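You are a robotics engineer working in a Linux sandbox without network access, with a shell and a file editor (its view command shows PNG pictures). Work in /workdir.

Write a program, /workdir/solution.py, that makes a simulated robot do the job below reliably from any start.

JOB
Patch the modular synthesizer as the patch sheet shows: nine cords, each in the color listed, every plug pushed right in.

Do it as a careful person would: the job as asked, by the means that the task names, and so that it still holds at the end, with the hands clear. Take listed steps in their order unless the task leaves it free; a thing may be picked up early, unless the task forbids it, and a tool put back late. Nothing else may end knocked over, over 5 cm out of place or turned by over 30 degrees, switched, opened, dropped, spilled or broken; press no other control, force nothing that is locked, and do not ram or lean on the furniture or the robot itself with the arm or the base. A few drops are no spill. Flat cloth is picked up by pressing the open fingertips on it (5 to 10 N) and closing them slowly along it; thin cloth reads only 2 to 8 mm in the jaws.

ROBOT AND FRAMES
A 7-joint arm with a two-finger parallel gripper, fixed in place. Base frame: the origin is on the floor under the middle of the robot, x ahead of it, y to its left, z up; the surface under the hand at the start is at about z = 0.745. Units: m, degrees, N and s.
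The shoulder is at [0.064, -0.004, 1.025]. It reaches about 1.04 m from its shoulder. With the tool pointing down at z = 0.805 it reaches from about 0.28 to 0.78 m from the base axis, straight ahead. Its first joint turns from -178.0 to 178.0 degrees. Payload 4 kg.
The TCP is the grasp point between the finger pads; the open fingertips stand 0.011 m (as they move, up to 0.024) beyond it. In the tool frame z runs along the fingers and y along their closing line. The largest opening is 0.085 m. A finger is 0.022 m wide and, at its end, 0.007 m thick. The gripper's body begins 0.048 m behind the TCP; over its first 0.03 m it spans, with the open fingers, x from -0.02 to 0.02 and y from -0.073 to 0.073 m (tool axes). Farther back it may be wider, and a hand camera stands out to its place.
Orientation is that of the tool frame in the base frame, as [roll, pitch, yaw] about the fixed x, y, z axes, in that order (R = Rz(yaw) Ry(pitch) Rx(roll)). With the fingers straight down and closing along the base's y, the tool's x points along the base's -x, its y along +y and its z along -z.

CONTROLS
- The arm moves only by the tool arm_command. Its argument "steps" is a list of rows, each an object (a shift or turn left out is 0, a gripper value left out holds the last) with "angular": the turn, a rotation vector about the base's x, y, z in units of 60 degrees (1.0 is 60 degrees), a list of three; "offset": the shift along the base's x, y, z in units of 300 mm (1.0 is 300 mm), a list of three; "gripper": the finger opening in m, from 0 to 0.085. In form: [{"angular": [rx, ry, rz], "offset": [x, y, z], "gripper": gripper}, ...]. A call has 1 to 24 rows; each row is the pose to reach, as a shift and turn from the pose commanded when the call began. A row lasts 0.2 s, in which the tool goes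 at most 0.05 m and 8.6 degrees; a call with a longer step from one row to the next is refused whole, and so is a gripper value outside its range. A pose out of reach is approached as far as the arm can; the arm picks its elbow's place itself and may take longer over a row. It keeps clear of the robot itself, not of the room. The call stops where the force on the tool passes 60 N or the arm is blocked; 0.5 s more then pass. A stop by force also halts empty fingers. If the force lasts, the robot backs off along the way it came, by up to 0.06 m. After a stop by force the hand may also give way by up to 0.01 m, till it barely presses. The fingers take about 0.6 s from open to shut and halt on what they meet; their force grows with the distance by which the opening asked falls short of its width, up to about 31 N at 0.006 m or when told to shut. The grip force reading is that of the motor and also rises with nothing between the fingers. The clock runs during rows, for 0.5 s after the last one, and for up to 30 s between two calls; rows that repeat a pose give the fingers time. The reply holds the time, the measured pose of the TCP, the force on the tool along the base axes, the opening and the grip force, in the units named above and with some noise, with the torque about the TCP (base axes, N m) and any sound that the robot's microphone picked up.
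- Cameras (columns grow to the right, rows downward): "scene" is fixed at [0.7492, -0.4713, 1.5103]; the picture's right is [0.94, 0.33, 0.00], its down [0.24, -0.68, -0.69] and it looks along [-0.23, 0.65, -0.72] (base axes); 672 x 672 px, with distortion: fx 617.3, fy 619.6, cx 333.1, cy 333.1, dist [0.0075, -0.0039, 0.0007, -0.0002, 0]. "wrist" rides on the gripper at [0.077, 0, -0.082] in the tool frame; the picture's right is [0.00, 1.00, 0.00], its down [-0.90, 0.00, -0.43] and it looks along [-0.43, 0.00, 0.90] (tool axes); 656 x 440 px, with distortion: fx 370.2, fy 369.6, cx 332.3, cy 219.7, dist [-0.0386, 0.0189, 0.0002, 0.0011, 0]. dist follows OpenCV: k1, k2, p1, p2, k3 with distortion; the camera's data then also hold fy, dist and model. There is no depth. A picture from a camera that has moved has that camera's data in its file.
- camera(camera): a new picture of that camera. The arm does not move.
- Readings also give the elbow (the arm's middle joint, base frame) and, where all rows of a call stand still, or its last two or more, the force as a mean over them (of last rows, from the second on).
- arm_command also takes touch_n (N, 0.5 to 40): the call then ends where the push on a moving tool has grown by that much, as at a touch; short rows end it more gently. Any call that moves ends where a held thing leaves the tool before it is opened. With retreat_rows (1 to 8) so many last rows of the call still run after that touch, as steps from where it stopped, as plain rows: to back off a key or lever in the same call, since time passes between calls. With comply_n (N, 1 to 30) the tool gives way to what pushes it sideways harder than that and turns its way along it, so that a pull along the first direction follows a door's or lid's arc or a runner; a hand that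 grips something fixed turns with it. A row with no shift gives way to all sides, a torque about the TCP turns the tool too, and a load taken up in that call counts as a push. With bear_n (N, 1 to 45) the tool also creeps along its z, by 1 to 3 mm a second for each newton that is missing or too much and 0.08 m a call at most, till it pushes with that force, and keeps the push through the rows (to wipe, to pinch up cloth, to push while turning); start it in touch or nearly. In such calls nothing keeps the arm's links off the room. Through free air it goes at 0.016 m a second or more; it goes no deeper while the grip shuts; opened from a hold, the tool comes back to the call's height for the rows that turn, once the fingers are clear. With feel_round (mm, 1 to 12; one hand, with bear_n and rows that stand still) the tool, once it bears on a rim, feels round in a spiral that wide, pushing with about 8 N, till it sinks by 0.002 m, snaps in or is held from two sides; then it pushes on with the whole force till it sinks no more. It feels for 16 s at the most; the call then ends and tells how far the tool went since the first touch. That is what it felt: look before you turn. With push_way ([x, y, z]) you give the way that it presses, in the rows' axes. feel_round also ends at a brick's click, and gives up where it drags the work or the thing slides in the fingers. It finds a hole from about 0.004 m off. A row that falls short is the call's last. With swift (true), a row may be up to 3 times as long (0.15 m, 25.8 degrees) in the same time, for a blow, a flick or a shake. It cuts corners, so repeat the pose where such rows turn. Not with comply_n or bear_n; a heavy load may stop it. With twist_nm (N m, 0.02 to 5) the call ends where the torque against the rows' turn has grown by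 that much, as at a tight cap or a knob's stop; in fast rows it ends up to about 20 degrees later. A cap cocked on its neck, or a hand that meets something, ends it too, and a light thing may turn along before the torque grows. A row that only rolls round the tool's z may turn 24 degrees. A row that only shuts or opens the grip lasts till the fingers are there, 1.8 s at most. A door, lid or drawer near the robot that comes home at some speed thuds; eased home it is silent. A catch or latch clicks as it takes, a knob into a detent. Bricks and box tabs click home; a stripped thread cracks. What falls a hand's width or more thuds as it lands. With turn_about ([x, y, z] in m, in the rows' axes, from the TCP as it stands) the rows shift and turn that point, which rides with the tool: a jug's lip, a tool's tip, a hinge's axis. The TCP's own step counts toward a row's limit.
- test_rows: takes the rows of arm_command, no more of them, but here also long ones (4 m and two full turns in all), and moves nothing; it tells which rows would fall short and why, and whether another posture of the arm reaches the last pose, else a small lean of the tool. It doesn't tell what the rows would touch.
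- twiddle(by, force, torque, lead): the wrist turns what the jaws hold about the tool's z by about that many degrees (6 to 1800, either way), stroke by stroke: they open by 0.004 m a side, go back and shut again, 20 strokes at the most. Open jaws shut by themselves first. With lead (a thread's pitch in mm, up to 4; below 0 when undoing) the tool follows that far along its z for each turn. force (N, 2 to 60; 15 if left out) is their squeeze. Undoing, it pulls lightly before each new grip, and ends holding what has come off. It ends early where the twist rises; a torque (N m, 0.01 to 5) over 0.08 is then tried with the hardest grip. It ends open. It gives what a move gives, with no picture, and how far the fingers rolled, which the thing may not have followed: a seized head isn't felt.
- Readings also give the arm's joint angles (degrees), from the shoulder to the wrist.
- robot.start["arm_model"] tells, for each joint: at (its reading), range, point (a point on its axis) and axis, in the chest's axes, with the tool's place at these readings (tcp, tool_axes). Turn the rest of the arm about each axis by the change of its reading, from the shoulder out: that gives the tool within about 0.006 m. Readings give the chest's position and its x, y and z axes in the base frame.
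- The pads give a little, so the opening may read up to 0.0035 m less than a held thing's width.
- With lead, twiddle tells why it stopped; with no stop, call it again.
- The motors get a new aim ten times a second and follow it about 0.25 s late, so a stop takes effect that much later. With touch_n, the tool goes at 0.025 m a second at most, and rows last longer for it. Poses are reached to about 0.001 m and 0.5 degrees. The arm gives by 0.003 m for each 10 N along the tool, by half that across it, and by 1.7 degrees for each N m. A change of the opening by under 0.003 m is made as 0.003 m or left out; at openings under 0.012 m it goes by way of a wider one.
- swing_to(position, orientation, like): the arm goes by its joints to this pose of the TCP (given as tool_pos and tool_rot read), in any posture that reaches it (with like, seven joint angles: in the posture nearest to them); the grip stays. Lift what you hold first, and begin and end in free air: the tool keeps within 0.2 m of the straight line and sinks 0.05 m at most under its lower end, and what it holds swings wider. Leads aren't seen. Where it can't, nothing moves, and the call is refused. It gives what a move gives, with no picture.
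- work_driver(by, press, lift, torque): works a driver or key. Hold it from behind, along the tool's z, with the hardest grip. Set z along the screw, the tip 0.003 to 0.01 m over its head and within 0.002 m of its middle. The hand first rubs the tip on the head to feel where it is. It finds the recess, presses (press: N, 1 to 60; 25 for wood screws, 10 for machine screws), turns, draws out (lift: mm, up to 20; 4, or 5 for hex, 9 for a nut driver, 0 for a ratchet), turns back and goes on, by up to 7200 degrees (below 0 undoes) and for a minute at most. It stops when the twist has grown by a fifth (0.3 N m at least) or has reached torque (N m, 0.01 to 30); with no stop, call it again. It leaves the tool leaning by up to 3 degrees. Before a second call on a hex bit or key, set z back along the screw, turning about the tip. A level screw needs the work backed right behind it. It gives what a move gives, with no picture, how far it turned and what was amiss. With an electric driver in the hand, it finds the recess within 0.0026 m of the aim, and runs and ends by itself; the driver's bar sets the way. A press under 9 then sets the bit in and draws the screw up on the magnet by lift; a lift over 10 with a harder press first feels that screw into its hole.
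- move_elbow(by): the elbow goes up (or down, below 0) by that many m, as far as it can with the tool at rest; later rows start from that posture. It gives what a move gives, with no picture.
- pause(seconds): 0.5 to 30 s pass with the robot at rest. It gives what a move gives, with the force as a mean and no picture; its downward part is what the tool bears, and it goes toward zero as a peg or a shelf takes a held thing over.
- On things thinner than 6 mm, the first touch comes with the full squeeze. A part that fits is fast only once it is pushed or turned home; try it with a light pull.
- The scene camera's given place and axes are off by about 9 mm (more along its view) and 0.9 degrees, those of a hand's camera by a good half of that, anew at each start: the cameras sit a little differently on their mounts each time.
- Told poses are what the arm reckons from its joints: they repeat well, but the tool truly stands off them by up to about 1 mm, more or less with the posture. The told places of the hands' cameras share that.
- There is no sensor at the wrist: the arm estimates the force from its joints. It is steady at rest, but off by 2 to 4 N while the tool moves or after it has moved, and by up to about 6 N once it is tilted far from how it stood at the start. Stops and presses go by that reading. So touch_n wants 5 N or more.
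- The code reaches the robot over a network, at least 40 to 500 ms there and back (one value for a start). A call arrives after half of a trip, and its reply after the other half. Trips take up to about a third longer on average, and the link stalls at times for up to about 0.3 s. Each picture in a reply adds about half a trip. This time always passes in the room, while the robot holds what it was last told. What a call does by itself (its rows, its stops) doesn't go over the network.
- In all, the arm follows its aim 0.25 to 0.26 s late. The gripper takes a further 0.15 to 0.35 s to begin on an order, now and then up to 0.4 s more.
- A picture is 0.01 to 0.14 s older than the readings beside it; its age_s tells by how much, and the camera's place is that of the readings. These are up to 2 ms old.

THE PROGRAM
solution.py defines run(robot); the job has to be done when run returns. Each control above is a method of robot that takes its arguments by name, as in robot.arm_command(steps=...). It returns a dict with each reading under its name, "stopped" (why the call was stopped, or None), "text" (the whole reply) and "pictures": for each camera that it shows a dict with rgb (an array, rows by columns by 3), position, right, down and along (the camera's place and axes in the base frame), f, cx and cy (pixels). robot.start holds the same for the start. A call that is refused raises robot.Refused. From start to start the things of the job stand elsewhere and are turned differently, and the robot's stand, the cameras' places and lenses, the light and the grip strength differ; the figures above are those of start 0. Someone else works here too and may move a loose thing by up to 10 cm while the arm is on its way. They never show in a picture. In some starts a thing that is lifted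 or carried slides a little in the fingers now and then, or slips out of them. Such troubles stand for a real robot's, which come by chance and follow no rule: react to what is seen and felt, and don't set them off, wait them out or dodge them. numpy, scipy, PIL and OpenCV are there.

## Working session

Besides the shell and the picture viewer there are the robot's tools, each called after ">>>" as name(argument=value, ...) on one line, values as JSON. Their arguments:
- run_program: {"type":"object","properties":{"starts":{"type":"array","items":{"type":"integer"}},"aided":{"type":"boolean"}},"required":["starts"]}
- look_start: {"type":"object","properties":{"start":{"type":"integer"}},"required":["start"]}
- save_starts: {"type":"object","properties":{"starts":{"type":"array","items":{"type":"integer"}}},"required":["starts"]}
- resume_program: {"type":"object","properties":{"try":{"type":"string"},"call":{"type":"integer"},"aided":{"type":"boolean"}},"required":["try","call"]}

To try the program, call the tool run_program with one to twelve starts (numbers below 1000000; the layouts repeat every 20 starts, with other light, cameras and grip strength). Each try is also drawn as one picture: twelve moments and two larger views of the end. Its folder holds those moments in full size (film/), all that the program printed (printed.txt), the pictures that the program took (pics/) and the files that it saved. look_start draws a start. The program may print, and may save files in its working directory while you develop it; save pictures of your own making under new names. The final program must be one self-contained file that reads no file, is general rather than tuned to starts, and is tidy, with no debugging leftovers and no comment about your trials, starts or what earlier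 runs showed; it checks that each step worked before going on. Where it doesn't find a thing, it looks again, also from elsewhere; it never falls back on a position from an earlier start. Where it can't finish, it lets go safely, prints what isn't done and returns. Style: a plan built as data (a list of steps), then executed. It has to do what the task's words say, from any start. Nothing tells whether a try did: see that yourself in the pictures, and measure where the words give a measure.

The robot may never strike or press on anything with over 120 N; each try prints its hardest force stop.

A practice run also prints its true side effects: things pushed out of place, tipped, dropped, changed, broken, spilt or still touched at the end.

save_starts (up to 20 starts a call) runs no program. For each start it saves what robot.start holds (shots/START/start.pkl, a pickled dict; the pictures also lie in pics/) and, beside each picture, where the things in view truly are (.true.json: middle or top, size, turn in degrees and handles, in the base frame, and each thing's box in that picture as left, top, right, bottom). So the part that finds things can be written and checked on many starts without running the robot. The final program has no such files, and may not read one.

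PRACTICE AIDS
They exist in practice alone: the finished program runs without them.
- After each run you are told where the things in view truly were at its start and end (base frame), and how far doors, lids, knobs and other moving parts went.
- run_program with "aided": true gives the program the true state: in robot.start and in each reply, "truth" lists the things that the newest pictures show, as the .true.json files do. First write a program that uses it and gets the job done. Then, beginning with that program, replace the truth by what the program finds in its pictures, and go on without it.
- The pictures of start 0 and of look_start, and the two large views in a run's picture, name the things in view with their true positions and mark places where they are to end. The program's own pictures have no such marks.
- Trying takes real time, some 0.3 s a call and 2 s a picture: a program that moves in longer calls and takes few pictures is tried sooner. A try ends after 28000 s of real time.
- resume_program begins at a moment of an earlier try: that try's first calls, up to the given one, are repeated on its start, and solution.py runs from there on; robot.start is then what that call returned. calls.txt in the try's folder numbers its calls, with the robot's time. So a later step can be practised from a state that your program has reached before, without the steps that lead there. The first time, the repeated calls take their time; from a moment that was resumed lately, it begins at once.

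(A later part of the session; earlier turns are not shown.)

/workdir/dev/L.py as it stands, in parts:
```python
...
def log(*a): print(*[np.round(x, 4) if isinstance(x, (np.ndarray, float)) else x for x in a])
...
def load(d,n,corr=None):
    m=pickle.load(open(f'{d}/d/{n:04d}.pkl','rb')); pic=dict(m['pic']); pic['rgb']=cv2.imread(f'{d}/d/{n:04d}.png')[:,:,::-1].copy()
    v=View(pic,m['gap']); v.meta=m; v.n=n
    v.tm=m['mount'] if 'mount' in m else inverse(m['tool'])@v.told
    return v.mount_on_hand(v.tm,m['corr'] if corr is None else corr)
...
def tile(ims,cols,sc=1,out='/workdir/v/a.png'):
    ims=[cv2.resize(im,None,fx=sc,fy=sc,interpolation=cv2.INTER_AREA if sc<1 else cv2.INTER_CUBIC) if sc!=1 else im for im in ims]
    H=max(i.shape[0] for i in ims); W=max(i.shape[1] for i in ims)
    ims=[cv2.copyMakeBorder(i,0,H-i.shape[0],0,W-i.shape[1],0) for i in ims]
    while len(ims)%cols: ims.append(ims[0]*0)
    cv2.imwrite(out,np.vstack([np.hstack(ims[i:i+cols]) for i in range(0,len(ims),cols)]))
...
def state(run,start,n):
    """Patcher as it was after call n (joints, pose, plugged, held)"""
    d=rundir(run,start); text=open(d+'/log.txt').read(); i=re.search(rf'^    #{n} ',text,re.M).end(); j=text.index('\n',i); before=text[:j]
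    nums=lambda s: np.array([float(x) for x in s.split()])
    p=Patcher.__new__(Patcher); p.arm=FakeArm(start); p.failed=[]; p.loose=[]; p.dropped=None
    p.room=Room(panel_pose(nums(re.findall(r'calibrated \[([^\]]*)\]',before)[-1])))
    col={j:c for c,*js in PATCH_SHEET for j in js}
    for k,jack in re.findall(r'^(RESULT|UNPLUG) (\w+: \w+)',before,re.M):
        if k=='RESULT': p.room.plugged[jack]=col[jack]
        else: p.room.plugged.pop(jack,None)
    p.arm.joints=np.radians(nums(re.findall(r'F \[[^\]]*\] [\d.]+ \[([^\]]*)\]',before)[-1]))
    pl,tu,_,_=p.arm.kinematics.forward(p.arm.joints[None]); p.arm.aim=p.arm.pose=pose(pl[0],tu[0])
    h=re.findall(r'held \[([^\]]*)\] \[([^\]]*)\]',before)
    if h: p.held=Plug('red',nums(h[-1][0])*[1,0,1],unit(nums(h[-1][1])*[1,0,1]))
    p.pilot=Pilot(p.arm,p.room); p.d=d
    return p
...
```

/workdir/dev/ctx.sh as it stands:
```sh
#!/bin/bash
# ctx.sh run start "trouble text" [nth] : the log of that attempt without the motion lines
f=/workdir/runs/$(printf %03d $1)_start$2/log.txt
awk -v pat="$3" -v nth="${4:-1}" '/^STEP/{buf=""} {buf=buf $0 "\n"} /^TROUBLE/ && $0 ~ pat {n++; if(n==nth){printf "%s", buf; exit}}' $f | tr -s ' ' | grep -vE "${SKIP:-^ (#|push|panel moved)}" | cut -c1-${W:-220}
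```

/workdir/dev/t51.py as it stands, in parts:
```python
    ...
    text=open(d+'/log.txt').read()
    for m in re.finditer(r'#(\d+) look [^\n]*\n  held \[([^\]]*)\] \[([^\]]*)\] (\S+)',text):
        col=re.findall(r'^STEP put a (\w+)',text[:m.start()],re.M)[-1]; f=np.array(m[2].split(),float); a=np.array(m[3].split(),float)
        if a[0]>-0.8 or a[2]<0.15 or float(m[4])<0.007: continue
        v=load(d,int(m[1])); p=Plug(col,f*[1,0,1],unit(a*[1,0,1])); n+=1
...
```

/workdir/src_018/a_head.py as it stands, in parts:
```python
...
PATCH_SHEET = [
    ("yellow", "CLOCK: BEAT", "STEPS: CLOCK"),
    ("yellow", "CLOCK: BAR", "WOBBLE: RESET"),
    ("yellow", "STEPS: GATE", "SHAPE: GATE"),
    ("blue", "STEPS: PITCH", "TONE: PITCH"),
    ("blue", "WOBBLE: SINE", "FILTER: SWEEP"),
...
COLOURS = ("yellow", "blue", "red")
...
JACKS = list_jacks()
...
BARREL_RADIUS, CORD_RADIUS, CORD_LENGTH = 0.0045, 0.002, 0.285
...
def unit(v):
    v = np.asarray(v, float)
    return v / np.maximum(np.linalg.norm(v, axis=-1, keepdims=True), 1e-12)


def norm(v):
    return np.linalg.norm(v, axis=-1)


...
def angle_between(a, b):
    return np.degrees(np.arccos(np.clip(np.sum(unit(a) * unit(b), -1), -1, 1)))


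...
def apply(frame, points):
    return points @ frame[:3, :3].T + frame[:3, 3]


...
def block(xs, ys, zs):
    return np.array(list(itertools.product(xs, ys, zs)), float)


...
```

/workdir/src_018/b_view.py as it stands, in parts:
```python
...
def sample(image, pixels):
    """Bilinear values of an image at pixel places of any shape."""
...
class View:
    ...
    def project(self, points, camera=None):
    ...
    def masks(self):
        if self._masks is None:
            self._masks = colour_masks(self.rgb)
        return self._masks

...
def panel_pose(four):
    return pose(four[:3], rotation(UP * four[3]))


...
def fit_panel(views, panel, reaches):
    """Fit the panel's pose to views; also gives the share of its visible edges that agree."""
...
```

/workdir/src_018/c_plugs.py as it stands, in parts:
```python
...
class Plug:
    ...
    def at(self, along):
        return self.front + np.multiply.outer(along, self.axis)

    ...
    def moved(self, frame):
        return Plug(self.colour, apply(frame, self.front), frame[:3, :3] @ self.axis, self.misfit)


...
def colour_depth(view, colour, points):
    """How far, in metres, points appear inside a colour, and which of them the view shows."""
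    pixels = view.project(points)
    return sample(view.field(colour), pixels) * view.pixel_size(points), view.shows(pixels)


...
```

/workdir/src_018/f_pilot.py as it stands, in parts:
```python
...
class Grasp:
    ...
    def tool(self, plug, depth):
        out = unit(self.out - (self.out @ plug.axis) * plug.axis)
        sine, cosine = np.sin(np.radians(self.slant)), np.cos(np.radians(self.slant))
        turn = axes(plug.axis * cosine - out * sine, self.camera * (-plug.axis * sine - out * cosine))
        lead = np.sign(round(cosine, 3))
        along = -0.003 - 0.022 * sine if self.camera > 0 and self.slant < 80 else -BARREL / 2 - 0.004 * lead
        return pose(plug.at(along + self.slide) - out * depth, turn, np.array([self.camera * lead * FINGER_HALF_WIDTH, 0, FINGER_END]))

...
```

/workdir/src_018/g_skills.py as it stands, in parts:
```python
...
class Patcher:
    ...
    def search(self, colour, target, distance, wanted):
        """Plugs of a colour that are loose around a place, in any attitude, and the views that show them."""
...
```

```bash
cd /workdir; sed -n '2576,2647p' runs/018_start53/log.txt | grep -vE "^ +(#|push|panel moved)" | cut -c1-200; echo; sed -n '1040,1555p' runs/018_start53/log.txt | grep -E "search|sure|landing|UNPLUG|take" | tr -s ' ' | cut -c1-170; sed -n '2576,2647p' runs/018_start53/log.txt | grep -E "look" | awk '{print $1}' | tr '\n' ' '
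```

```text
PLAN join STEPS: PITCH and TONE: PITCH in blue 1
STEP put a blue plug into TONE: PITCH 2
  search [1745, 1747, 1749]
  sure []
  search [1751, 1753, 1755]
  sure []
  search [1757, 1759, 1761] [-306.  -81.  -49.][-0.5  0.1 -0.9]0.54
  sure [[-306.0, -81.0, -49.0]]
  free fit [1763, 1765] gaps [3.2 0.5 0.6] tilt -0.4 misfit 0.67 spread 33
  free fit [1763, 1765, 1767] gaps [2.8 0.3 0.9] tilt -1.5 misfit 0.55 spread 33
  free fit [1763, 1765, 1767, 1769] gaps [ 0.4 -0.9  1.9] tilt -6.7 misfit 0.99 spread 34
  take [-308.  -83.  -46.] [-0.73 -0.68 -0.08] misfit 1.01 near 2.41 76 1 [-0.  0.  1.] 14.7275
TROUBLE the plug is no longer where it was 
PLAN join STEPS: PITCH and TONE: PITCH in blue 2
STEP put a blue plug into TONE: PITCH 2
  search [1776, 1778, 1780] [-308.  -83.  -46.][-0.7 -0.7 -0.1]0.55
  sure [[-308.0, -83.0, -46.0]]
  free fit [1782, 1784] gaps [3.7 0.9 0.9] tilt 0.0 misfit 0.66 spread 39
  free fit [1782, 1784, 1786] gaps [3.4 0.8 1. ] tilt -0.5 misfit 0.53 spread 39
  free fit [1782, 1784, 1786, 1788] gaps [2.  0.1 1.7] tilt -3.8 misfit 1.00 spread 39
  take [-308.  -84.  -46.] [-0.73 -0.68 -0.09] misfit 1.02 near 2.38 76 1 [-0.  0.  1.] 14.5645
TROUBLE the plug is no longer where it was 

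 search [707, 712, 714]
 sure []
 search [719, 721, 723]
 sure []
 search [725, 727, 729]
 sure []
UNPLUG STEPS: GATE 0.0092 0.0195
 landing [-0.2694 -0.1826 -0.0508] 0.2948
 search [787, 789, 791] [-174. -73. -45.][-0.7 0.7 -0.1]0.39
 sure [[-174.0, -73.0, -45.0]]
UNPLUG STEPS: GATE 0.0092 0.0185
 landing [-0.3092 -0.1414 -0.0508] 2.3267
 search [846, 848, 850] [-180. -73. -44.][-0.8 0.6 -0.1]0.29
 sure [[-180.0, -73.0, -44.0]]
UNPLUG STEPS: GATE 0.0092 0.0176
 landing [-0.2694 -0.1826 -0.0508] 3.2948
 search [905, 907, 909] [-166. -75. -37.][-0.9 0.4 0.3]0.44
 sure []
 search [911, 913, 915] [-165. -73. -38.][-0.9 0.5 0.3]0.56
 sure [[-166.0, -75.0, -37.0]]
UNPLUG STEPS: GATE 0.0092 0.0176
 landing [ 0.0264 -0.1826 -0.0508] 3.2948
 search [983, 985, 987] [-62. -84. -44.][-0.9 0.2 -0.4]0.47
 sure [[-62.0, -84.0, -44.0]]
 take [-62. -83. -45.] [-0.91 0.22 -0.36] misfit 0.38 near 0.37 68 1 [-0.65 0.37 0.66] 2.5512
#1743 #1745 #1747 #1749 #1751 #1753 #1755 #1757 #1759 #1761 #1763 #1765 #1767 #1769 #1774 #1776 #1778 #1780 #1782 #1784 #1786 #1788 
```

```bash
cd /workdir/dev; python m.py 18 53 4 0.72 1782 1784 1786 1788 709 721 789 909
```

```text
Traceback (most recent call last):
  File "/workdir/dev/m.py", line 10, in <module>
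    f=glob.glob(f'{d}/d/{int(n):04d}*.png')[0]; im=cv2.imread(f)
      ~~~~~~~~~~~~~~~~~~~~~~~~~~~~~~~~~~~~~^^^
IndexError: list index out of range
```

View /workdir/v/a.png

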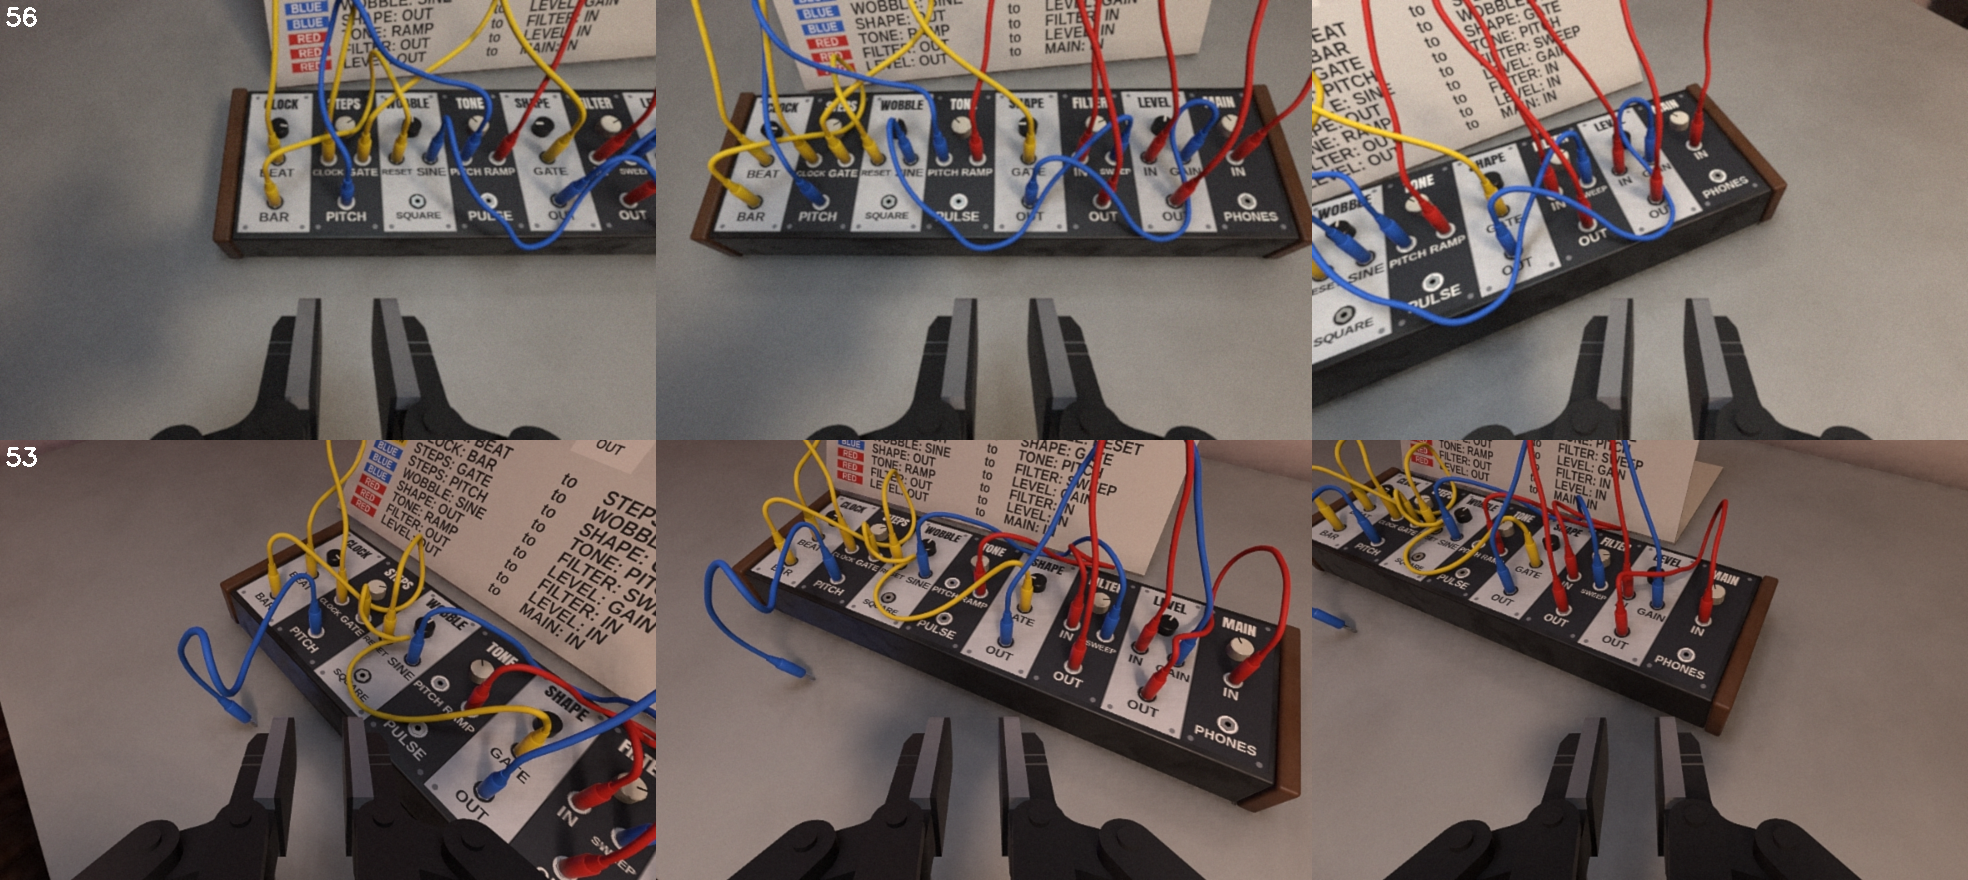

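```bash
cd /workdir/dev; python m.py 18 53 3 0.72 1782 1784 1788 721 789 909
```

```text
(no output)
```

View /workdir/v/a.png

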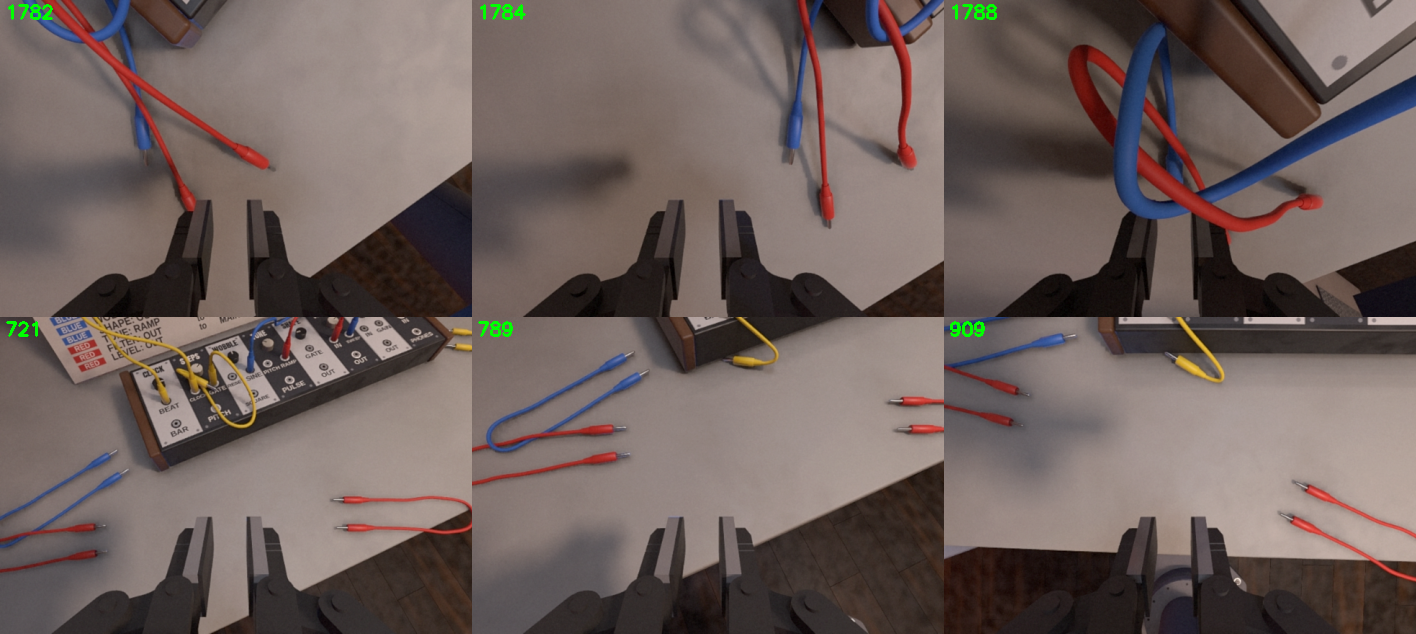

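```bash
cd /workdir; n=$(grep -n "^RESULT LEVEL: OUT" runs/018_start56/log.txt | head -1 | cut -d: -f1); sed -n "$((n-42)),$((n+75))p" runs/018_start56/log.txt | tr -s ' ' | grep -E "push|RESULT|relief|thud|held|look" | cut -c1-150 | awk '/look/{printf "%s ", $1; next} {print}'
```

```text
 push [ 0.5 -0.1 5.4] [ 0.3 -0. 1.1] [-0.6 1.1 2.4] 0.0094
 push [-0.4 0.2 2.9] [-0.3 0.3 0.6] [-0. 0.7 2.4] 0.0094
 push [-0.4 0.1 0.6] [-0.5 0.2 0.3] [-0.2 0.8 2.2] 0.0094
 push [ 0.7 -0.2 -0.9] [ 0.4 -0. 0.8] [-0.3 1.6 1.4] 0.0094
 push [ 0.5 -0.1 -3.3] [ 0.5 -0. 0.4] [-0. 0.6 2.7] 0.0094
 push [-0.2 0. -3.2] [0. 0.1 2.5] [-1. -0.2 5.8] 0.0094
 push [-0.1 0.1 -3.2] [0.2 0.5 4.5] [-1.1 -0.9 8.2] 0.0094
 push [-0.1 0.2 -3.2] [0.4 1. 6.5] [-0.6 -0.4 11.1] 0.0094
 push [-0.2 0.2 -3.3] [0.5 1.4 8.5] [-0.4 1.9 13.3] 0.0094
 push [-0.7 0.9 -4.8] [-0.1 2.8 9. ] [-0.9 3.2 13.7] 0.0094
 push [-1.1 0.6 -5.6] [-0.9 3.1 10.2] [-2.5 3.9 13.5] 0.0094
 push [-1.3 0.2 -7.1] [-1.4 3.1 10.7] [-2.3 3.5 14.8] 0.0094
 push [ 0. 0.3 -0.3] [-1.1 3.8 12.4] [-2.2 4. 17.1] 0.0094
 push [-0.2 -0.1 -2.9] [-1.2 3.7 11.8] [-2.5 4.1 16.4] 0.0094
 push [-0.4 -0.1 -6.1] [-1.3 3.9 10.6] [-2.1 5.7 15.1] 0.0094
 push [-0.6 -1.9 -8.3] [-1.4 1.5 10.3] [-2.9 -0.3 16.6] 0.0094
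 push [-0. -1.6 -8.7] [-0.7 1.3 12. ] [-2.1 -1. 17.1] 0.0094
RESULT LEVEL: OUT NO SNAP (0, 0) load 14.0 surface None
#1374 #1376  relief 0.0094
#1379 RESULT2 LEVEL: OUT NO SNAP load 0.0 0.0094 0.0094
#1380 #1383 #1385  relief 0.007
#1388  push [-0. 0. 0.] [-0. 0.5 3.8] [0.1 0.3 6.2] 0.007
 push [-0. 0.1 0.1] [0.2 0.8 5.8] [0.7 1.8 8.7] 0.007
 push [-0. 0.3 0.1] [0.4 1.4 7.8] [ 0.3 0.4 11.3] 0.007
 push [-0.1 0.3 0. ] [0.6 1.8 9.8] [ 0.3 2.4 13.6] 0.007
 push [-0.2 0.4 0.1] [ 0.7 2.2 11.8] [ 0.3 1.8 16.4] 0.007
 push [ 0.2 0.6 -0.1] [ 1.7 3.1 13.6] [ 1.8 3.4 17.9] 0.007
 push [-0.4 0.9 -0.6] [ 1.1 4. 15.2] [-0.1 4.2 19.9] 0.007
 push [-1. 1.1 -0.6] [ 0.5 5.4 17.2] [ 0.6 7. 22.9] 0.007
 push [-0.9 0.3 -0.7] [ 0.6 5.3 19.1] [ 0.7 7.4 25.7] 0.007
 push [-0.3 0.4 -0.7] [ 1.2 5.9 21. ] [-0.8 7.6 27.1] 0.007
 push [-0.5 0.3 -0.8] [ 1.3 6.5 22.9] [ 1. 7.7 30.2] 0.007
 push [-0.4 0.4 -0.9] [ 1.4 7. 24.8] [-0.1 7.6 31.4] 0.007
 push [-0.3 0.1 -1. ] [ 1.7 7.3 26.7] [ 0.3 9.6 35.4] 0.007
 push [-0.1 0.4 -1.2] [ 2. 8.2 28.6] [ 1.3 11.8 38. ] 0.007
 push [-0.7 0.7 -1.4] [ 1.6 9.1 30.4] [ 0.4 12.4 41.1] 0.007
 push [-0.3 0.3 -1.3] [ 2.1 9.1 32.4] [ 0.7 10.1 43.5] 0.007
 push [-0.6 0.5 -1.5] [ 1.9 10. 34.2] [ 1.3 12.9 45.1] 0.007
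 push [-0.2 0.4 -1.7] [ 2.5 10.4 36.1] [ 0.4 12.4 47.6] 0.007
RESULT2 LEVEL: OUT NO SNAP load 44.1 0.007 0.007
#1421 #1424 
```

```bash
cd /workdir; for s in 41 49 57; do echo == $s; grep -B6 -A3 thud runs/018_start$s/log.txt | tr -s ' ' | sed 's/ F \[[^]]*\]//' | cut -c1-170; done
```

```text
== 41
 #882 rows3 t=1078.5 w=1611 [0.5008, 0.3036, 0.8115] [ 0.6 -0.1 -0.2] 0.0091 [46 52 1 75 20 66 50]
 ends in time True True
 paths 144 ok 70 best margin 18.0394
 #883 test every row is in reach
 path 36 3.1617 11.6714 11.6536
 landing [ 0.0264 -0.1826 -0.0508] 0.2948
 #884 rows24 t=1082.6 w=1620 [0.4915, 0.3591, 0.9501] [ 35.7 -61.8 -150.2] 0.0 [ 33 55 4 40 -17 104 -9] heard: thud stopped in row 12: the held thing left the tool; the c
 #885 rows3 t=1084.0 w=1621 [0.4916, 0.3591, 0.9498] [ 0.1 0. -0.3] 0.0 [ 33 56 4 40 -17 104 -9]
TROUBLE the plug slipped from the fingers 
 #886 scene
== 49
 #479 rows3 t=412.5 w=716 [0.3683, 0.1934, 0.8111] [ 0. -0.7 -0.4] 0.0093 [ 42 28 -4 129 49 24 66]
 ends in time True True
 paths 216 ok 69 best margin 26.4742
 #480 test every row is in reach
 path 57 1.8333 22.5484 10.9988
 landing [-0.2154 -0.1826 -0.0508] 0.4747
 #481 rows23 t=418.3 w=726 [0.386, 0.1902, 1.0976] [ 0. 0. -0.9] 0.0093 [ 25 -12 -10 116 8 45 114] heard: thud
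 #482 scene
 #483 rows14 t=421.7 w=733 [0.5214, 0.1989, 0.9778] [ 0.7 -0.3 -0.7] 0.0093 [ 20 13 -5 115 10 20 120]
 #484 rows18 t=425.9 w=742 [0.6064, 0.2236, 0.8614] [ 0.8 -0.2 -0.8] 0.0093 [-46 92 -80 114 -51 -17 145]
== 57
 #33 rows3 t=47.0 w=53 [0.4495, 0.3519, 0.8113] [-0.4 0.2 -0.3] 0.0093 [ 36 57 -34 74 44 78 28]
 ends in time True True
 paths 240 ok 110 best margin 42.4438
 #34 test every row is in reach
 path 0 0.1 38.0495 21.8308
 landing [-0.3369 -0.1826 -0.0508] 0.021066427
 #35 rows24 t=50.2 w=60 [0.4741, 0.3866, 0.983] [ 113.9 -67.8 -118.1] 0.0 [ 26 37 -48 83 53 70 65] heard: thud stopped in row 10: the held thing left the tool; the comman
 #36 rows3 t=51.4 w=61 [0.474, 0.3869, 0.983] [-0.1 0.3 0. ] 0.0 [ 26 37 -47 83 53 70 65]
TROUBLE the plug slipped from the fingers 
 #37 scene
```

```bash
cd /workdir/dev; n=$(grep -n "^RESULT LEVEL: OUT" ../runs/018_start56/log.txt | head -1 | cut -d: -f1); sed -n "$((n-60)),$((n))p" ../runs/018_start56/log.txt | grep -E "look|held" | cut -c1-60;  python m.py 18 56 3 0.72 1346 1374 1379 1388 1421 1424
```

```text
  held [-0.0133 -0.0003  0.0304] [-0.9269 -0.0022  0.3753] 0
    #1345 look [-1.3  0.5 -0.6] [-0.   0.  -0.1]
    #1347 look [ 0.  -0.1 -0.7] [-0.   0.  -0.1]Traceback (most recent call last):
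  File "/workdir/dev/m.py", line 10, in <module>
    f=glob.glob(f'{d}/d/{int(n):04d}*.png')[0]; im=cv2.imread(f)
      ~~~~~~~~~~~~~~~~~~~~~~~~~~~~~~~~~~~~~^^^
IndexError: list index out of range
```

```bash
cd /workdir/dev; cat > z.py <<'E'
import sys,glob,cv2,numpy as np
run,s=int(sys.argv[1]),sys.argv[2]; ims=[]
for n in sys.argv[3:]:
    im=cv2.imread(f'/workdir/runs/{run:03d}_start{s}/d/{int(n):04d}.png')[130:400,210:470]; im=cv2.resize((255*(im/255.)**0.75).astype('uint8'),None,fx=1.3,fy=1.3,interpolation=cv2.INTER_CUBIC); cv2.putText(im,n,(3,16),0,.6,(0,255,0),2); ims.append(im)
cols=min(4,len(ims))
while len(ims)%cols: ims.append(ims[0]*0)
cv2.imwrite('/workdir/v/a.png',np.vstack([np.hstack(ims[i:i+cols]) for i in range(0,len(ims),cols)]))
E
python z.py 18 56 1345 1347 1374 1379 1385 1388 1421 1424
```

```text
(no output)
```

View /workdir/v/a.png

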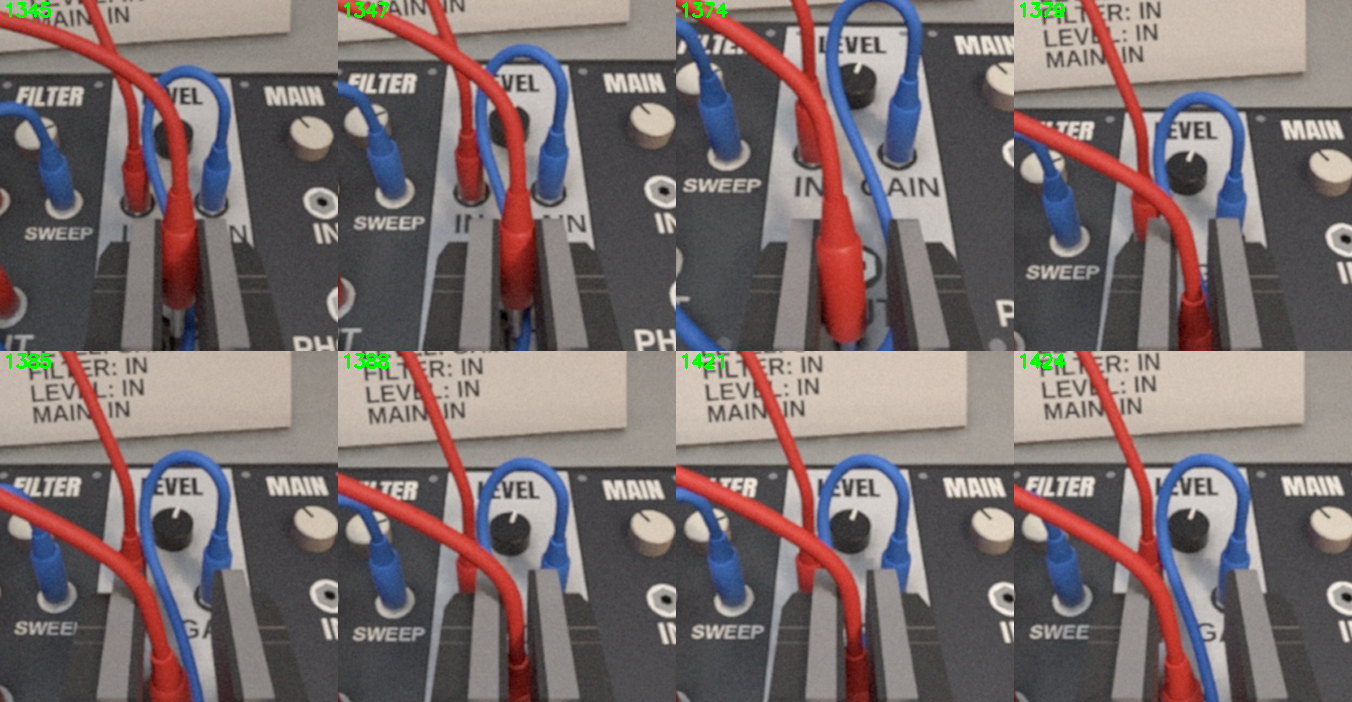

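```bash
cd /workdir/dev; cat > t52.py <<'E'
from L import *
import sys
ims=[]
for d in sorted(glob.glob('/workdir/runs/01[78]_start*')):
    text=open(d+'/log.txt').read()
    for m in re.finditer(r'^TROUBLE (the pin does not find|the plug gives way|the plug does not stand)',text,re.M):
        before=text[:m.start()]; i=before.rindex('\n  held'); ns=re.findall(r'#(\d+) look [^\n]*\n  panel moved',before[i:])[:2]
        later=re.findall(r'#(\d+) look',before[i:])
        jack=re.findall(r'^STEP put a \w+ plug into (\w+: \w+)',before,re.M)[-1]
        print(d[-11:],jack,m[1],ns,later[:1],later[-1])
        for n in (later[0] if False else re.findall(r'#(\d+) look',before[:i])[-1],ns[0],later[-1]):
            im=cv2.imread(f'{d}/d/{int(n):04d}.png')[170:440,240:440]; im=cv2.resize((255*(im/255.)**0.75).astype('uint8'),None,fx=1.2,fy=1.2,interpolation=cv2.INTER_CUBIC); cv2.putText(im,d[-2:]+':'+n,(3,16),0,.6,(0,255,0),2); ims.append(im)
tile(ims,6)
E
python t52.py
```

```text
017_start32 LEVEL: OUT the plug does not stand ['1116', '1118'] ['1116'] 1170
018_start41 FILTER: IN the pin does not find ['369', '371'] ['369'] 572
018_start41 TONE: PITCH the plug gives way ['1629', '1631'] ['1629'] 1631
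018_start46 STEPS: CLOCK the pin does not find ['98', '100'] ['98'] 192
018_start53 CLOCK: BAR the plug gives way ['1278', '1280'] ['1278'] 1280
```

View /workdir/v/a.png

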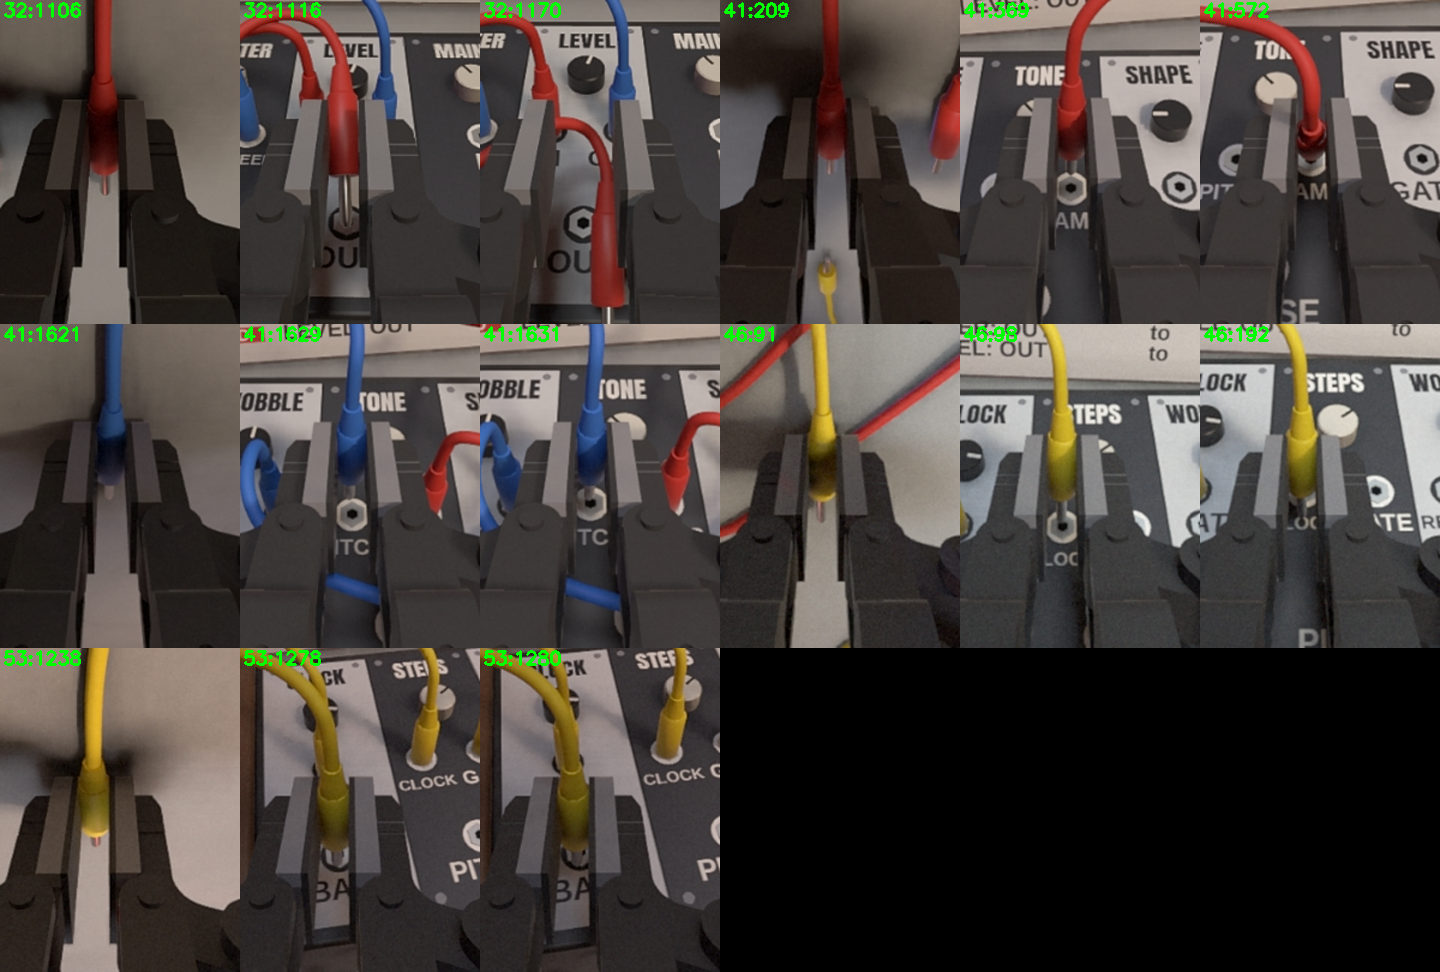

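```bash
cd /workdir/dev; grep -h -c "^RESULT " ../runs/01[578]_start*/log.txt | paste -sd+ | bc; grep -H "^RESULT2.*NO SNAP" ../runs/01[578]_start*/log.txt | cut -d/ -f3- | cut -c1-100; cat > t53.py <<'E'
from L import *
rows=[]
for d in sorted(glob.glob('/workdir/runs/01[78]_start*')):
    text=open(d+'/log.txt').read(); panel=panel_pose(np.array(re.findall(r'calibrated \[([^\]]*)\]',text)[-1].split(),float))
    for m in re.finditer(r'^RESULT (\w+: \w+) (.*)',text,re.M):
        before=text[:m.start()]; i=max(before.rfind('\n  held'),before.rfind('\nUNPLUG')); ns=re.findall(r'#(\d+) look [^\n]*\n  panel moved',before[i:])[:2]
        if len(ns)<2: continue
        v=load(d,int(ns[0])); P,sh=fit_panel([v],panel,(0.006,0.003,0.0015))
        if sh<0.5: continue
        j=apply(P,JACKS[m[1]]); g=block(np.linspace(-.005,.005,11),np.linspace(-.005,.005,11),[0.0025]); g=g[norm(g[:,:2])<0.0052]
        px=v.project(j+g); col={x:c for c,*js in PATCH_SHEET for x in js}[m[1]]
        oth=sum(sample(v.masks[c].astype('f4'),px)>0.5 for c in COLOURS if c!=col)>0; own=sample(v.masks[col].astype('f4'),px)>0.5
        rows.append((oth.mean(),own.mean(),d,ns[0],m[1],m[2][:42]))
pickle.dump(rows,open('/tmp/cover.pkl','wb')); print(len(rows))
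for r in sorted(rows)[::-1][:8]: print('%.2f %.2f'%r[:2],r[2][-11:],*r[3:])
print()
for r in sorted(rows,key=lambda r:-r[1])[:8]: print('%.2f %.2f'%r[:2],r[2][-11:],*r[3:])
ims=[]
for r in sorted(rows)[::-1][:6]+sorted(rows,key=lambda r:-r[1])[:6]:
    im=cv2.imread(f'{r[2]}/d/{int(r[3]):04d}.png')[170:440,240:440]; im=cv2.resize((255*(im/255.)**0.75).astype('uint8'),None,fx=1.2,fy=1.2,interpolation=cv2.INTER_CUBIC); cv2.putText(im,r[2][-2:]+':'+r[3],(3,16),0,.6,(0,255,0),2); ims.append(im)
tile(ims,6)
E
python t53.py
```

```text
017_start32/log.txt:RESULT2 LEVEL: OUT NO SNAP load 0.0 0.0 0.0
017_start32/log.txt:RESULT2 LEVEL: OUT NO SNAP load 0.0 0.0 0.0
017_start32/log.txt:RESULT2 LEVEL: OUT NO SNAP load 0.0 0.0 0.0
018_start53/log.txt:RESULT2 STEPS: GATE NO SNAP load 0.0 0.0092 0.0092
018_start56/log.txt:RESULT2 LEVEL: OUT NO SNAP load 0.0 0.0094 0.0094
018_start56/log.txt:RESULT2 LEVEL: OUT NO SNAP load 44.1 0.007 0.007
314
0.54 0.00 017_start24 486 SHAPE: GATE snap (0, 0) load 15.3 surface None
0.53 0.00 018_start48 1219 TONE: PITCH snap (0, 0) load 12.3 surface None
0.49 0.00 018_start50 694 SHAPE: GATE snap (1.8, 0) load 22.2 surface 0.0012
0.49 0.00 018_start48 1161 STEPS: PITCH snap (1.8, 0) load 13.9 surface 0.0019
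0.49 0.00 018_start41 983 SHAPE: GATE snap (0, 0) load 13.1 surface None
0.49 0.00 017_start32 1059 TONE: PITCH snap (0, 0) load 18.2 surface None
0.46 0.00 018_start46 555 SHAPE: GATE NO SNAP (0, 0) load 20.1 surface None
0.25 0.00 018_start49 1081 SHAPE: OUT NO SNAP (1.8, 0) load 20.1 surface 0.0002

0.00 0.57 018_start56 1117 SHAPE: OUT snap (0, 0) load 11.4 surface None
0.00 0.49 018_start50 1321 LEVEL: OUT NO SNAP (0, 0) load 20.8 surface None
0.06 0.49 018_start56 1345 LEVEL: OUT NO SNAP (0, 0) load 14.0 surface None
0.00 0.43 018_start51 779 WOBBLE: RESET NO SNAP (0, 0) load 21.6 surface None
0.00 0.40 018_start50 1393 MAIN: IN snap (0, 0) load 16.9 surface None
0.00 0.25 018_start53 1505 WOBBLE: RESET NO SNAP (0, 0) load 20.2 surface None
0.00 0.19 017_start27 678 FILTER: IN snap (0, 0) load 9.5 surface None
0.00 0.18 017_start32 848 WOBBLE: RESET snap (0, 0) load 14.9 surface Nonebash: bc: command not found
```

View /workdir/v/a.png

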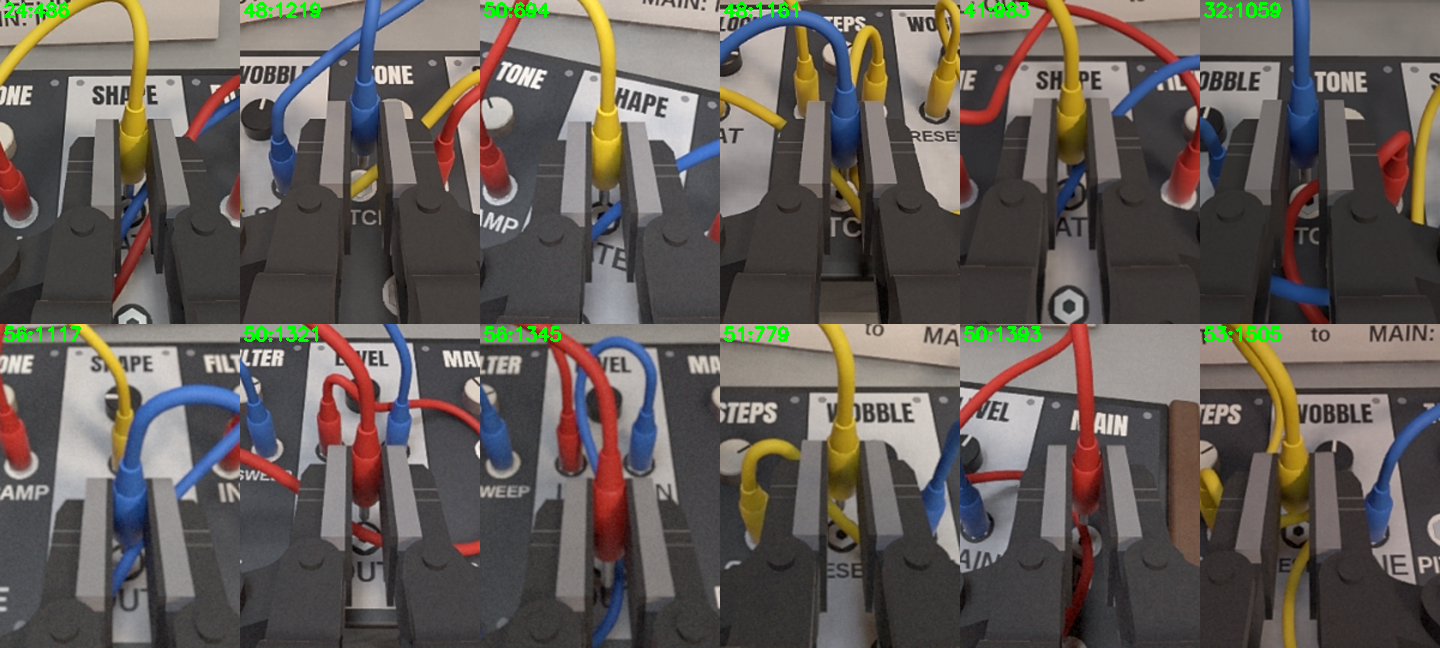

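```bash
cd /workdir/dev; cat > t54.py <<'E'
from L import *
def overhang(view, plug):
    rim = BARREL_RADIUS / np.tan(np.radians(angle_between(plug.axis, plug.front - view.place)))
    beyond = np.arange(0, 0.012, 0.0005)
    points = plug.at(rim + beyond)[:, None] + np.outer([-0.0015, 0, 0.0015], view.tool[:3, 1])
    return beyond[np.argmin(np.append(colour_depth(view, plug.colour, points)[0].min(1)[:-1] > 0, False))]
rows=[]
for d in sorted(glob.glob('/workdir/runs/01[578]_start*')):
    if '015_start7' in d: continue
    text=open(d+'/log.txt').read()
    for m in re.finditer(r'#(\d+) look [^\n]*\n  held \[([^\]]*)\] \[([^\]]*)\] (\S+)',text):
        col=re.findall(r'^STEP put a (\w+)',text[:m.start()],re.M)[-1]; f=np.array(m[2].split(),float); a=np.array(m[3].split(),float)
        if a[0]>-0.8 or a[2]<0.15 or float(m[4])<0.007: continue
        p=Plug(col,f*[1,0,1],unit(a*[1,0,1])); rest=text[m.end():]; r=re.search(r'^(RESULT [^\n]*|TROUBLE[^\n]*)',rest,re.M)
        if not r: continue
        ns=re.findall(r'#(\d+) look [^\n]*\n  panel moved',rest[:r.start()])[:2]
        es=[round(float(overhang(w,p.moved(w.tool))*1e3),1) for w in (load(d,int(n)) for n in [m[1]]+ns)]
        o=re.search(r'\(([-\d.]+), ([-\d.]+)\)',r[1])
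        rows.append((es,d[-11:],ns[:1],col,o[0] if o else r[1][8:34]))
pickle.dump(rows,open('/tmp/over.pkl','wb'))
H=[r for r in rows if len(r[0])==3]; print(len(rows),len(H))
import collections
for lo,hi in ((0,1),(1,2),(2,3),(3,4)):
    print(lo,hi,dict(collections.Counter(r[-1] for r in H if lo<=min(r[0][1:])<hi)))
for r in sorted(H,key=lambda r:min(r[0][1:])):
    if max(r[0][1:])>=4 or r[0][0]>=4: print(*r)
print([ (r[0],r[-1]) for r in rows if len(r[0])<3 and r[0][0]>3])
E
python t54.py
```

```text
488 455
0 1 {'(0, 0)': 368, '(-1.8, 0)': 5, 'the pin does not find the ': 1, '(1.8, 0)': 39, '(3.6, 0)': 3, 'the plug slipped from the ': 2, '(0.9, 1.6)': 2, 'the plug gives way in the ': 1}
1 2 {'(1.8, 0)': 3, '(0, 0)': 11, 'the pin does not find the ': 1, '(3.6, 0)': 1}
2 3 {'(1.8, 0)': 6, '(0, 0)': 1, '(-3.6, 0)': 1}
3 4 {'(3.6, 0)': 2}
[0.0, 3.5, 4.5] /015_start2 ['521'] red (3.6, 0)
[1.0, 4.0, 3.5] /015_start5 ['194'] yellow (3.6, 0)
[0.0, 4.5, 4.5] 017_start25 ['1279'] blue the plug slipped from the 
[0.0, 4.5, 4.5] 018_start49 ['352'] red (3.6, 0)
[0.5, 5.5, 6.0] /015_start4 ['1429'] red the pin does not find the 
[0.5, 6.5, 9.0] 018_start53 ['1278'] yellow the plug gives way in the 
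[1.0, 7.5, 11.0] 018_start53 ['1505'] yellow (0, 0)
[10.5, 9.5, 9.5] 017_start25 ['617'] yellow (3.6, 0)
[11.0, 10.5, 11.0] 017_start27 ['405'] red the plug slipped from the 
[1.5, 11.5, 11.5] 018_start56 ['1345'] red (0, 0)
[([8.5], 'the free end had to be lai'), ([8.5], 'the free end had to be lai')]
```

```bash
cd /workdir; SKIP='^ (push|panel moved)' W=260 dev/ctx.sh 18 51 "could not carry" 1 | tail -9; for a in "41 1" "41 2" "41 3" "50 1"; do set -- $a; echo == $a; SKIP='^ (push|panel moved|cord|#[0-9]+ (look|scene))' W=230 dev/ctx.sh 18 $1 "did not get hold" $2 | tail -8 | grep -E "take|rows|lead" | sed 's/ t=[0-9.]* w=[0-9]*//' | head -4; done
```

```text
 #37 test every row is in reach
 path 156 4.0989 30.0837 25.2084
 landing [-0.0411 -0.1826 -0.0508] 0.2948
 #38 rows24 t=62.9 w=70 [0.3426, 0.3127, 1.0406] [-0.4 -0.8 -0.8] F [2.0, -0.4, 2.3] 0.0092 [ 0 2 -29 118 -40 42 -48]
 #39 rows20 t=68.9 w=81 [0.3962, 0.2282, 1.098] [-0.6 -0.3 -0. ] F [1.0, 2.1, 1.9] 0.0092 [ 7 -14 -24 122 -7 28 -115]
 #40 scene
 #41 rows14 t=72.2 w=88 [0.4027, 0.2987, 1.036] [ -6.1 -64.3 58. ] F [0.1, -0.2, 3.5] 0.0092 [ 6 1 -44 124 46 21 -176] out of reach, approached as far as the arm can: row 8 (row 8: joint 7 at its end (1 is at the shoulder); short by 0.005 m and 0.0 degrees)
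 #42 rows3 t=73.5 w=89 [0.4027, 0.2986, 1.036] [ 0. -0.1 0. ] F [0.0, -0.4, 3.4] 0.0092 [ 6 1 -45 124 46 21 -176]
TROUBLE the arm could not carry the plug all the way 
== 41 1
 #1207 rows24 [0.5814, 0.2817, 0.8827] [-0.5 1.1 -0.9] F [0.5, 1.2, -2.2] 0.016 [ 47 58 31 50 -10 86 76]
 #1208 rows11 [0.5756, 0.2649, 0.8054] [-0.6 0.5 -1.1] F [1.2, 0.0, 0.1] 0.016 [ 60 50 30 94 11 31 101]
 take [ 5. -107. -46.] [ 0.94 0.34 -0.09] misfit 0.28 near 0.16 60 1 [ 0. -0. 1.] 16.6462
 #1210 rows5 [0.581, 0.2648, 0.7763] [3.1 1.5 5.2] F [0.8, 0.8, 7.7] 0.016 [ 54 51 25 92 8 30 105]
== 41 2
 #1269 rows9 [0.4071, 0.4154, 0.8064] [ 0.3 -0.8 -0.2] F [1.5, 0.8, -0.5] 0.016 [86 49 32 96 10 36 89]
 take [-222. -130. -46.] [ 0.86 0.51 -0. ] misfit 0.53 near 0.52 60 1 [ 0. -0. 1.] 0.5
 #1271 rows4 [0.4072, 0.4157, 0.7718] [0.2 0.1 0.3] F [1.4, 1.4, -0.2] 0.016 [86 53 31 95 10 33 88]
 #1272 rows1 [0.4066, 0.4188, 0.7772] [-0.4 3.2 5.7] F [-0.8, 2.8, 7.3] 0.0023 [86 53 31 95 10 33 88]
== 41 3
 #1479 rows6 [0.7192, 0.0588, 0.8092] [ 0.3 0.7 -0.7] F [1.0, 0.8, -1.5] 0.016 [ -7 66 -38 49 37 74 74]
 take [ 233. -147. -45.] [ 0.76 -0.55 -0.35] misfit 0.31 near 0.27 68 1 [ 0.04 -0.34 0.94] 0.0
 #1481 rows4 [0.7189, 0.0697, 0.777] [ 0.8 -0.3 -0.1] F [1.8, -0.1, -1.0] 0.016 [ -6 68 -37 50 38 71 72]
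 #1482 rows1 [0.7189, 0.0695, 0.7781] [ 0.8 -0.5 1. ] F [0.1, 0.6, 0.1] 0.0 [ -6 68 -37 50 38 71 72]
== 50 1
 #119 rows6 [0.2319, 0.5372, 0.812] [0.4 0.1 0.6] F [2.5, -1.4, 1.1] 0.0159 [ 50 56 -45 79 44 62 -94]
 take [-358. -161. -44.] [-0.56 -0.73 -0.4 ] misfit 0.33 near 0.18 68 1 [-0.4 -0.06 0.91] 0.0
 #121 rows4 [0.2455, 0.5387, 0.7783] [-0.1 -0.3 -1.1] F [0.5, -2.0, 1.2] 0.0159 [ 50 59 -43 78 45 60 -93]
 #122 rows1 [0.2456, 0.5395, 0.7809] [0. 0.5 1.5] F [1.0, 0.0, 4.4] 0.0 [ 50 59 -43 78 45 60 -93]
```

```bash
cd /workdir/dev; ims=""; python - <<'E'
import cv2,numpy as np
ims=[]
for s,n in ((41,1270),(41,1480),(50,120),(41,1209),(41,1273),(41,1483),(50,123),(41,1211)):
    im=cv2.imread(f'/workdir/runs/018_start{s}/d/{n:04d}.png')[60:400,170:500]; im=(255*(im/255.)**0.7).astype('uint8').copy(); cv2.putText(im,f'{s}:{n}',(3,16),0,.6,(0,255,0),2); ims.append(im)
cv2.imwrite('/workdir/v/a.png',np.vstack([np.hstack(ims[:4]),np.hstack(ims[4:])]))
E
```

```text
(no output)
```

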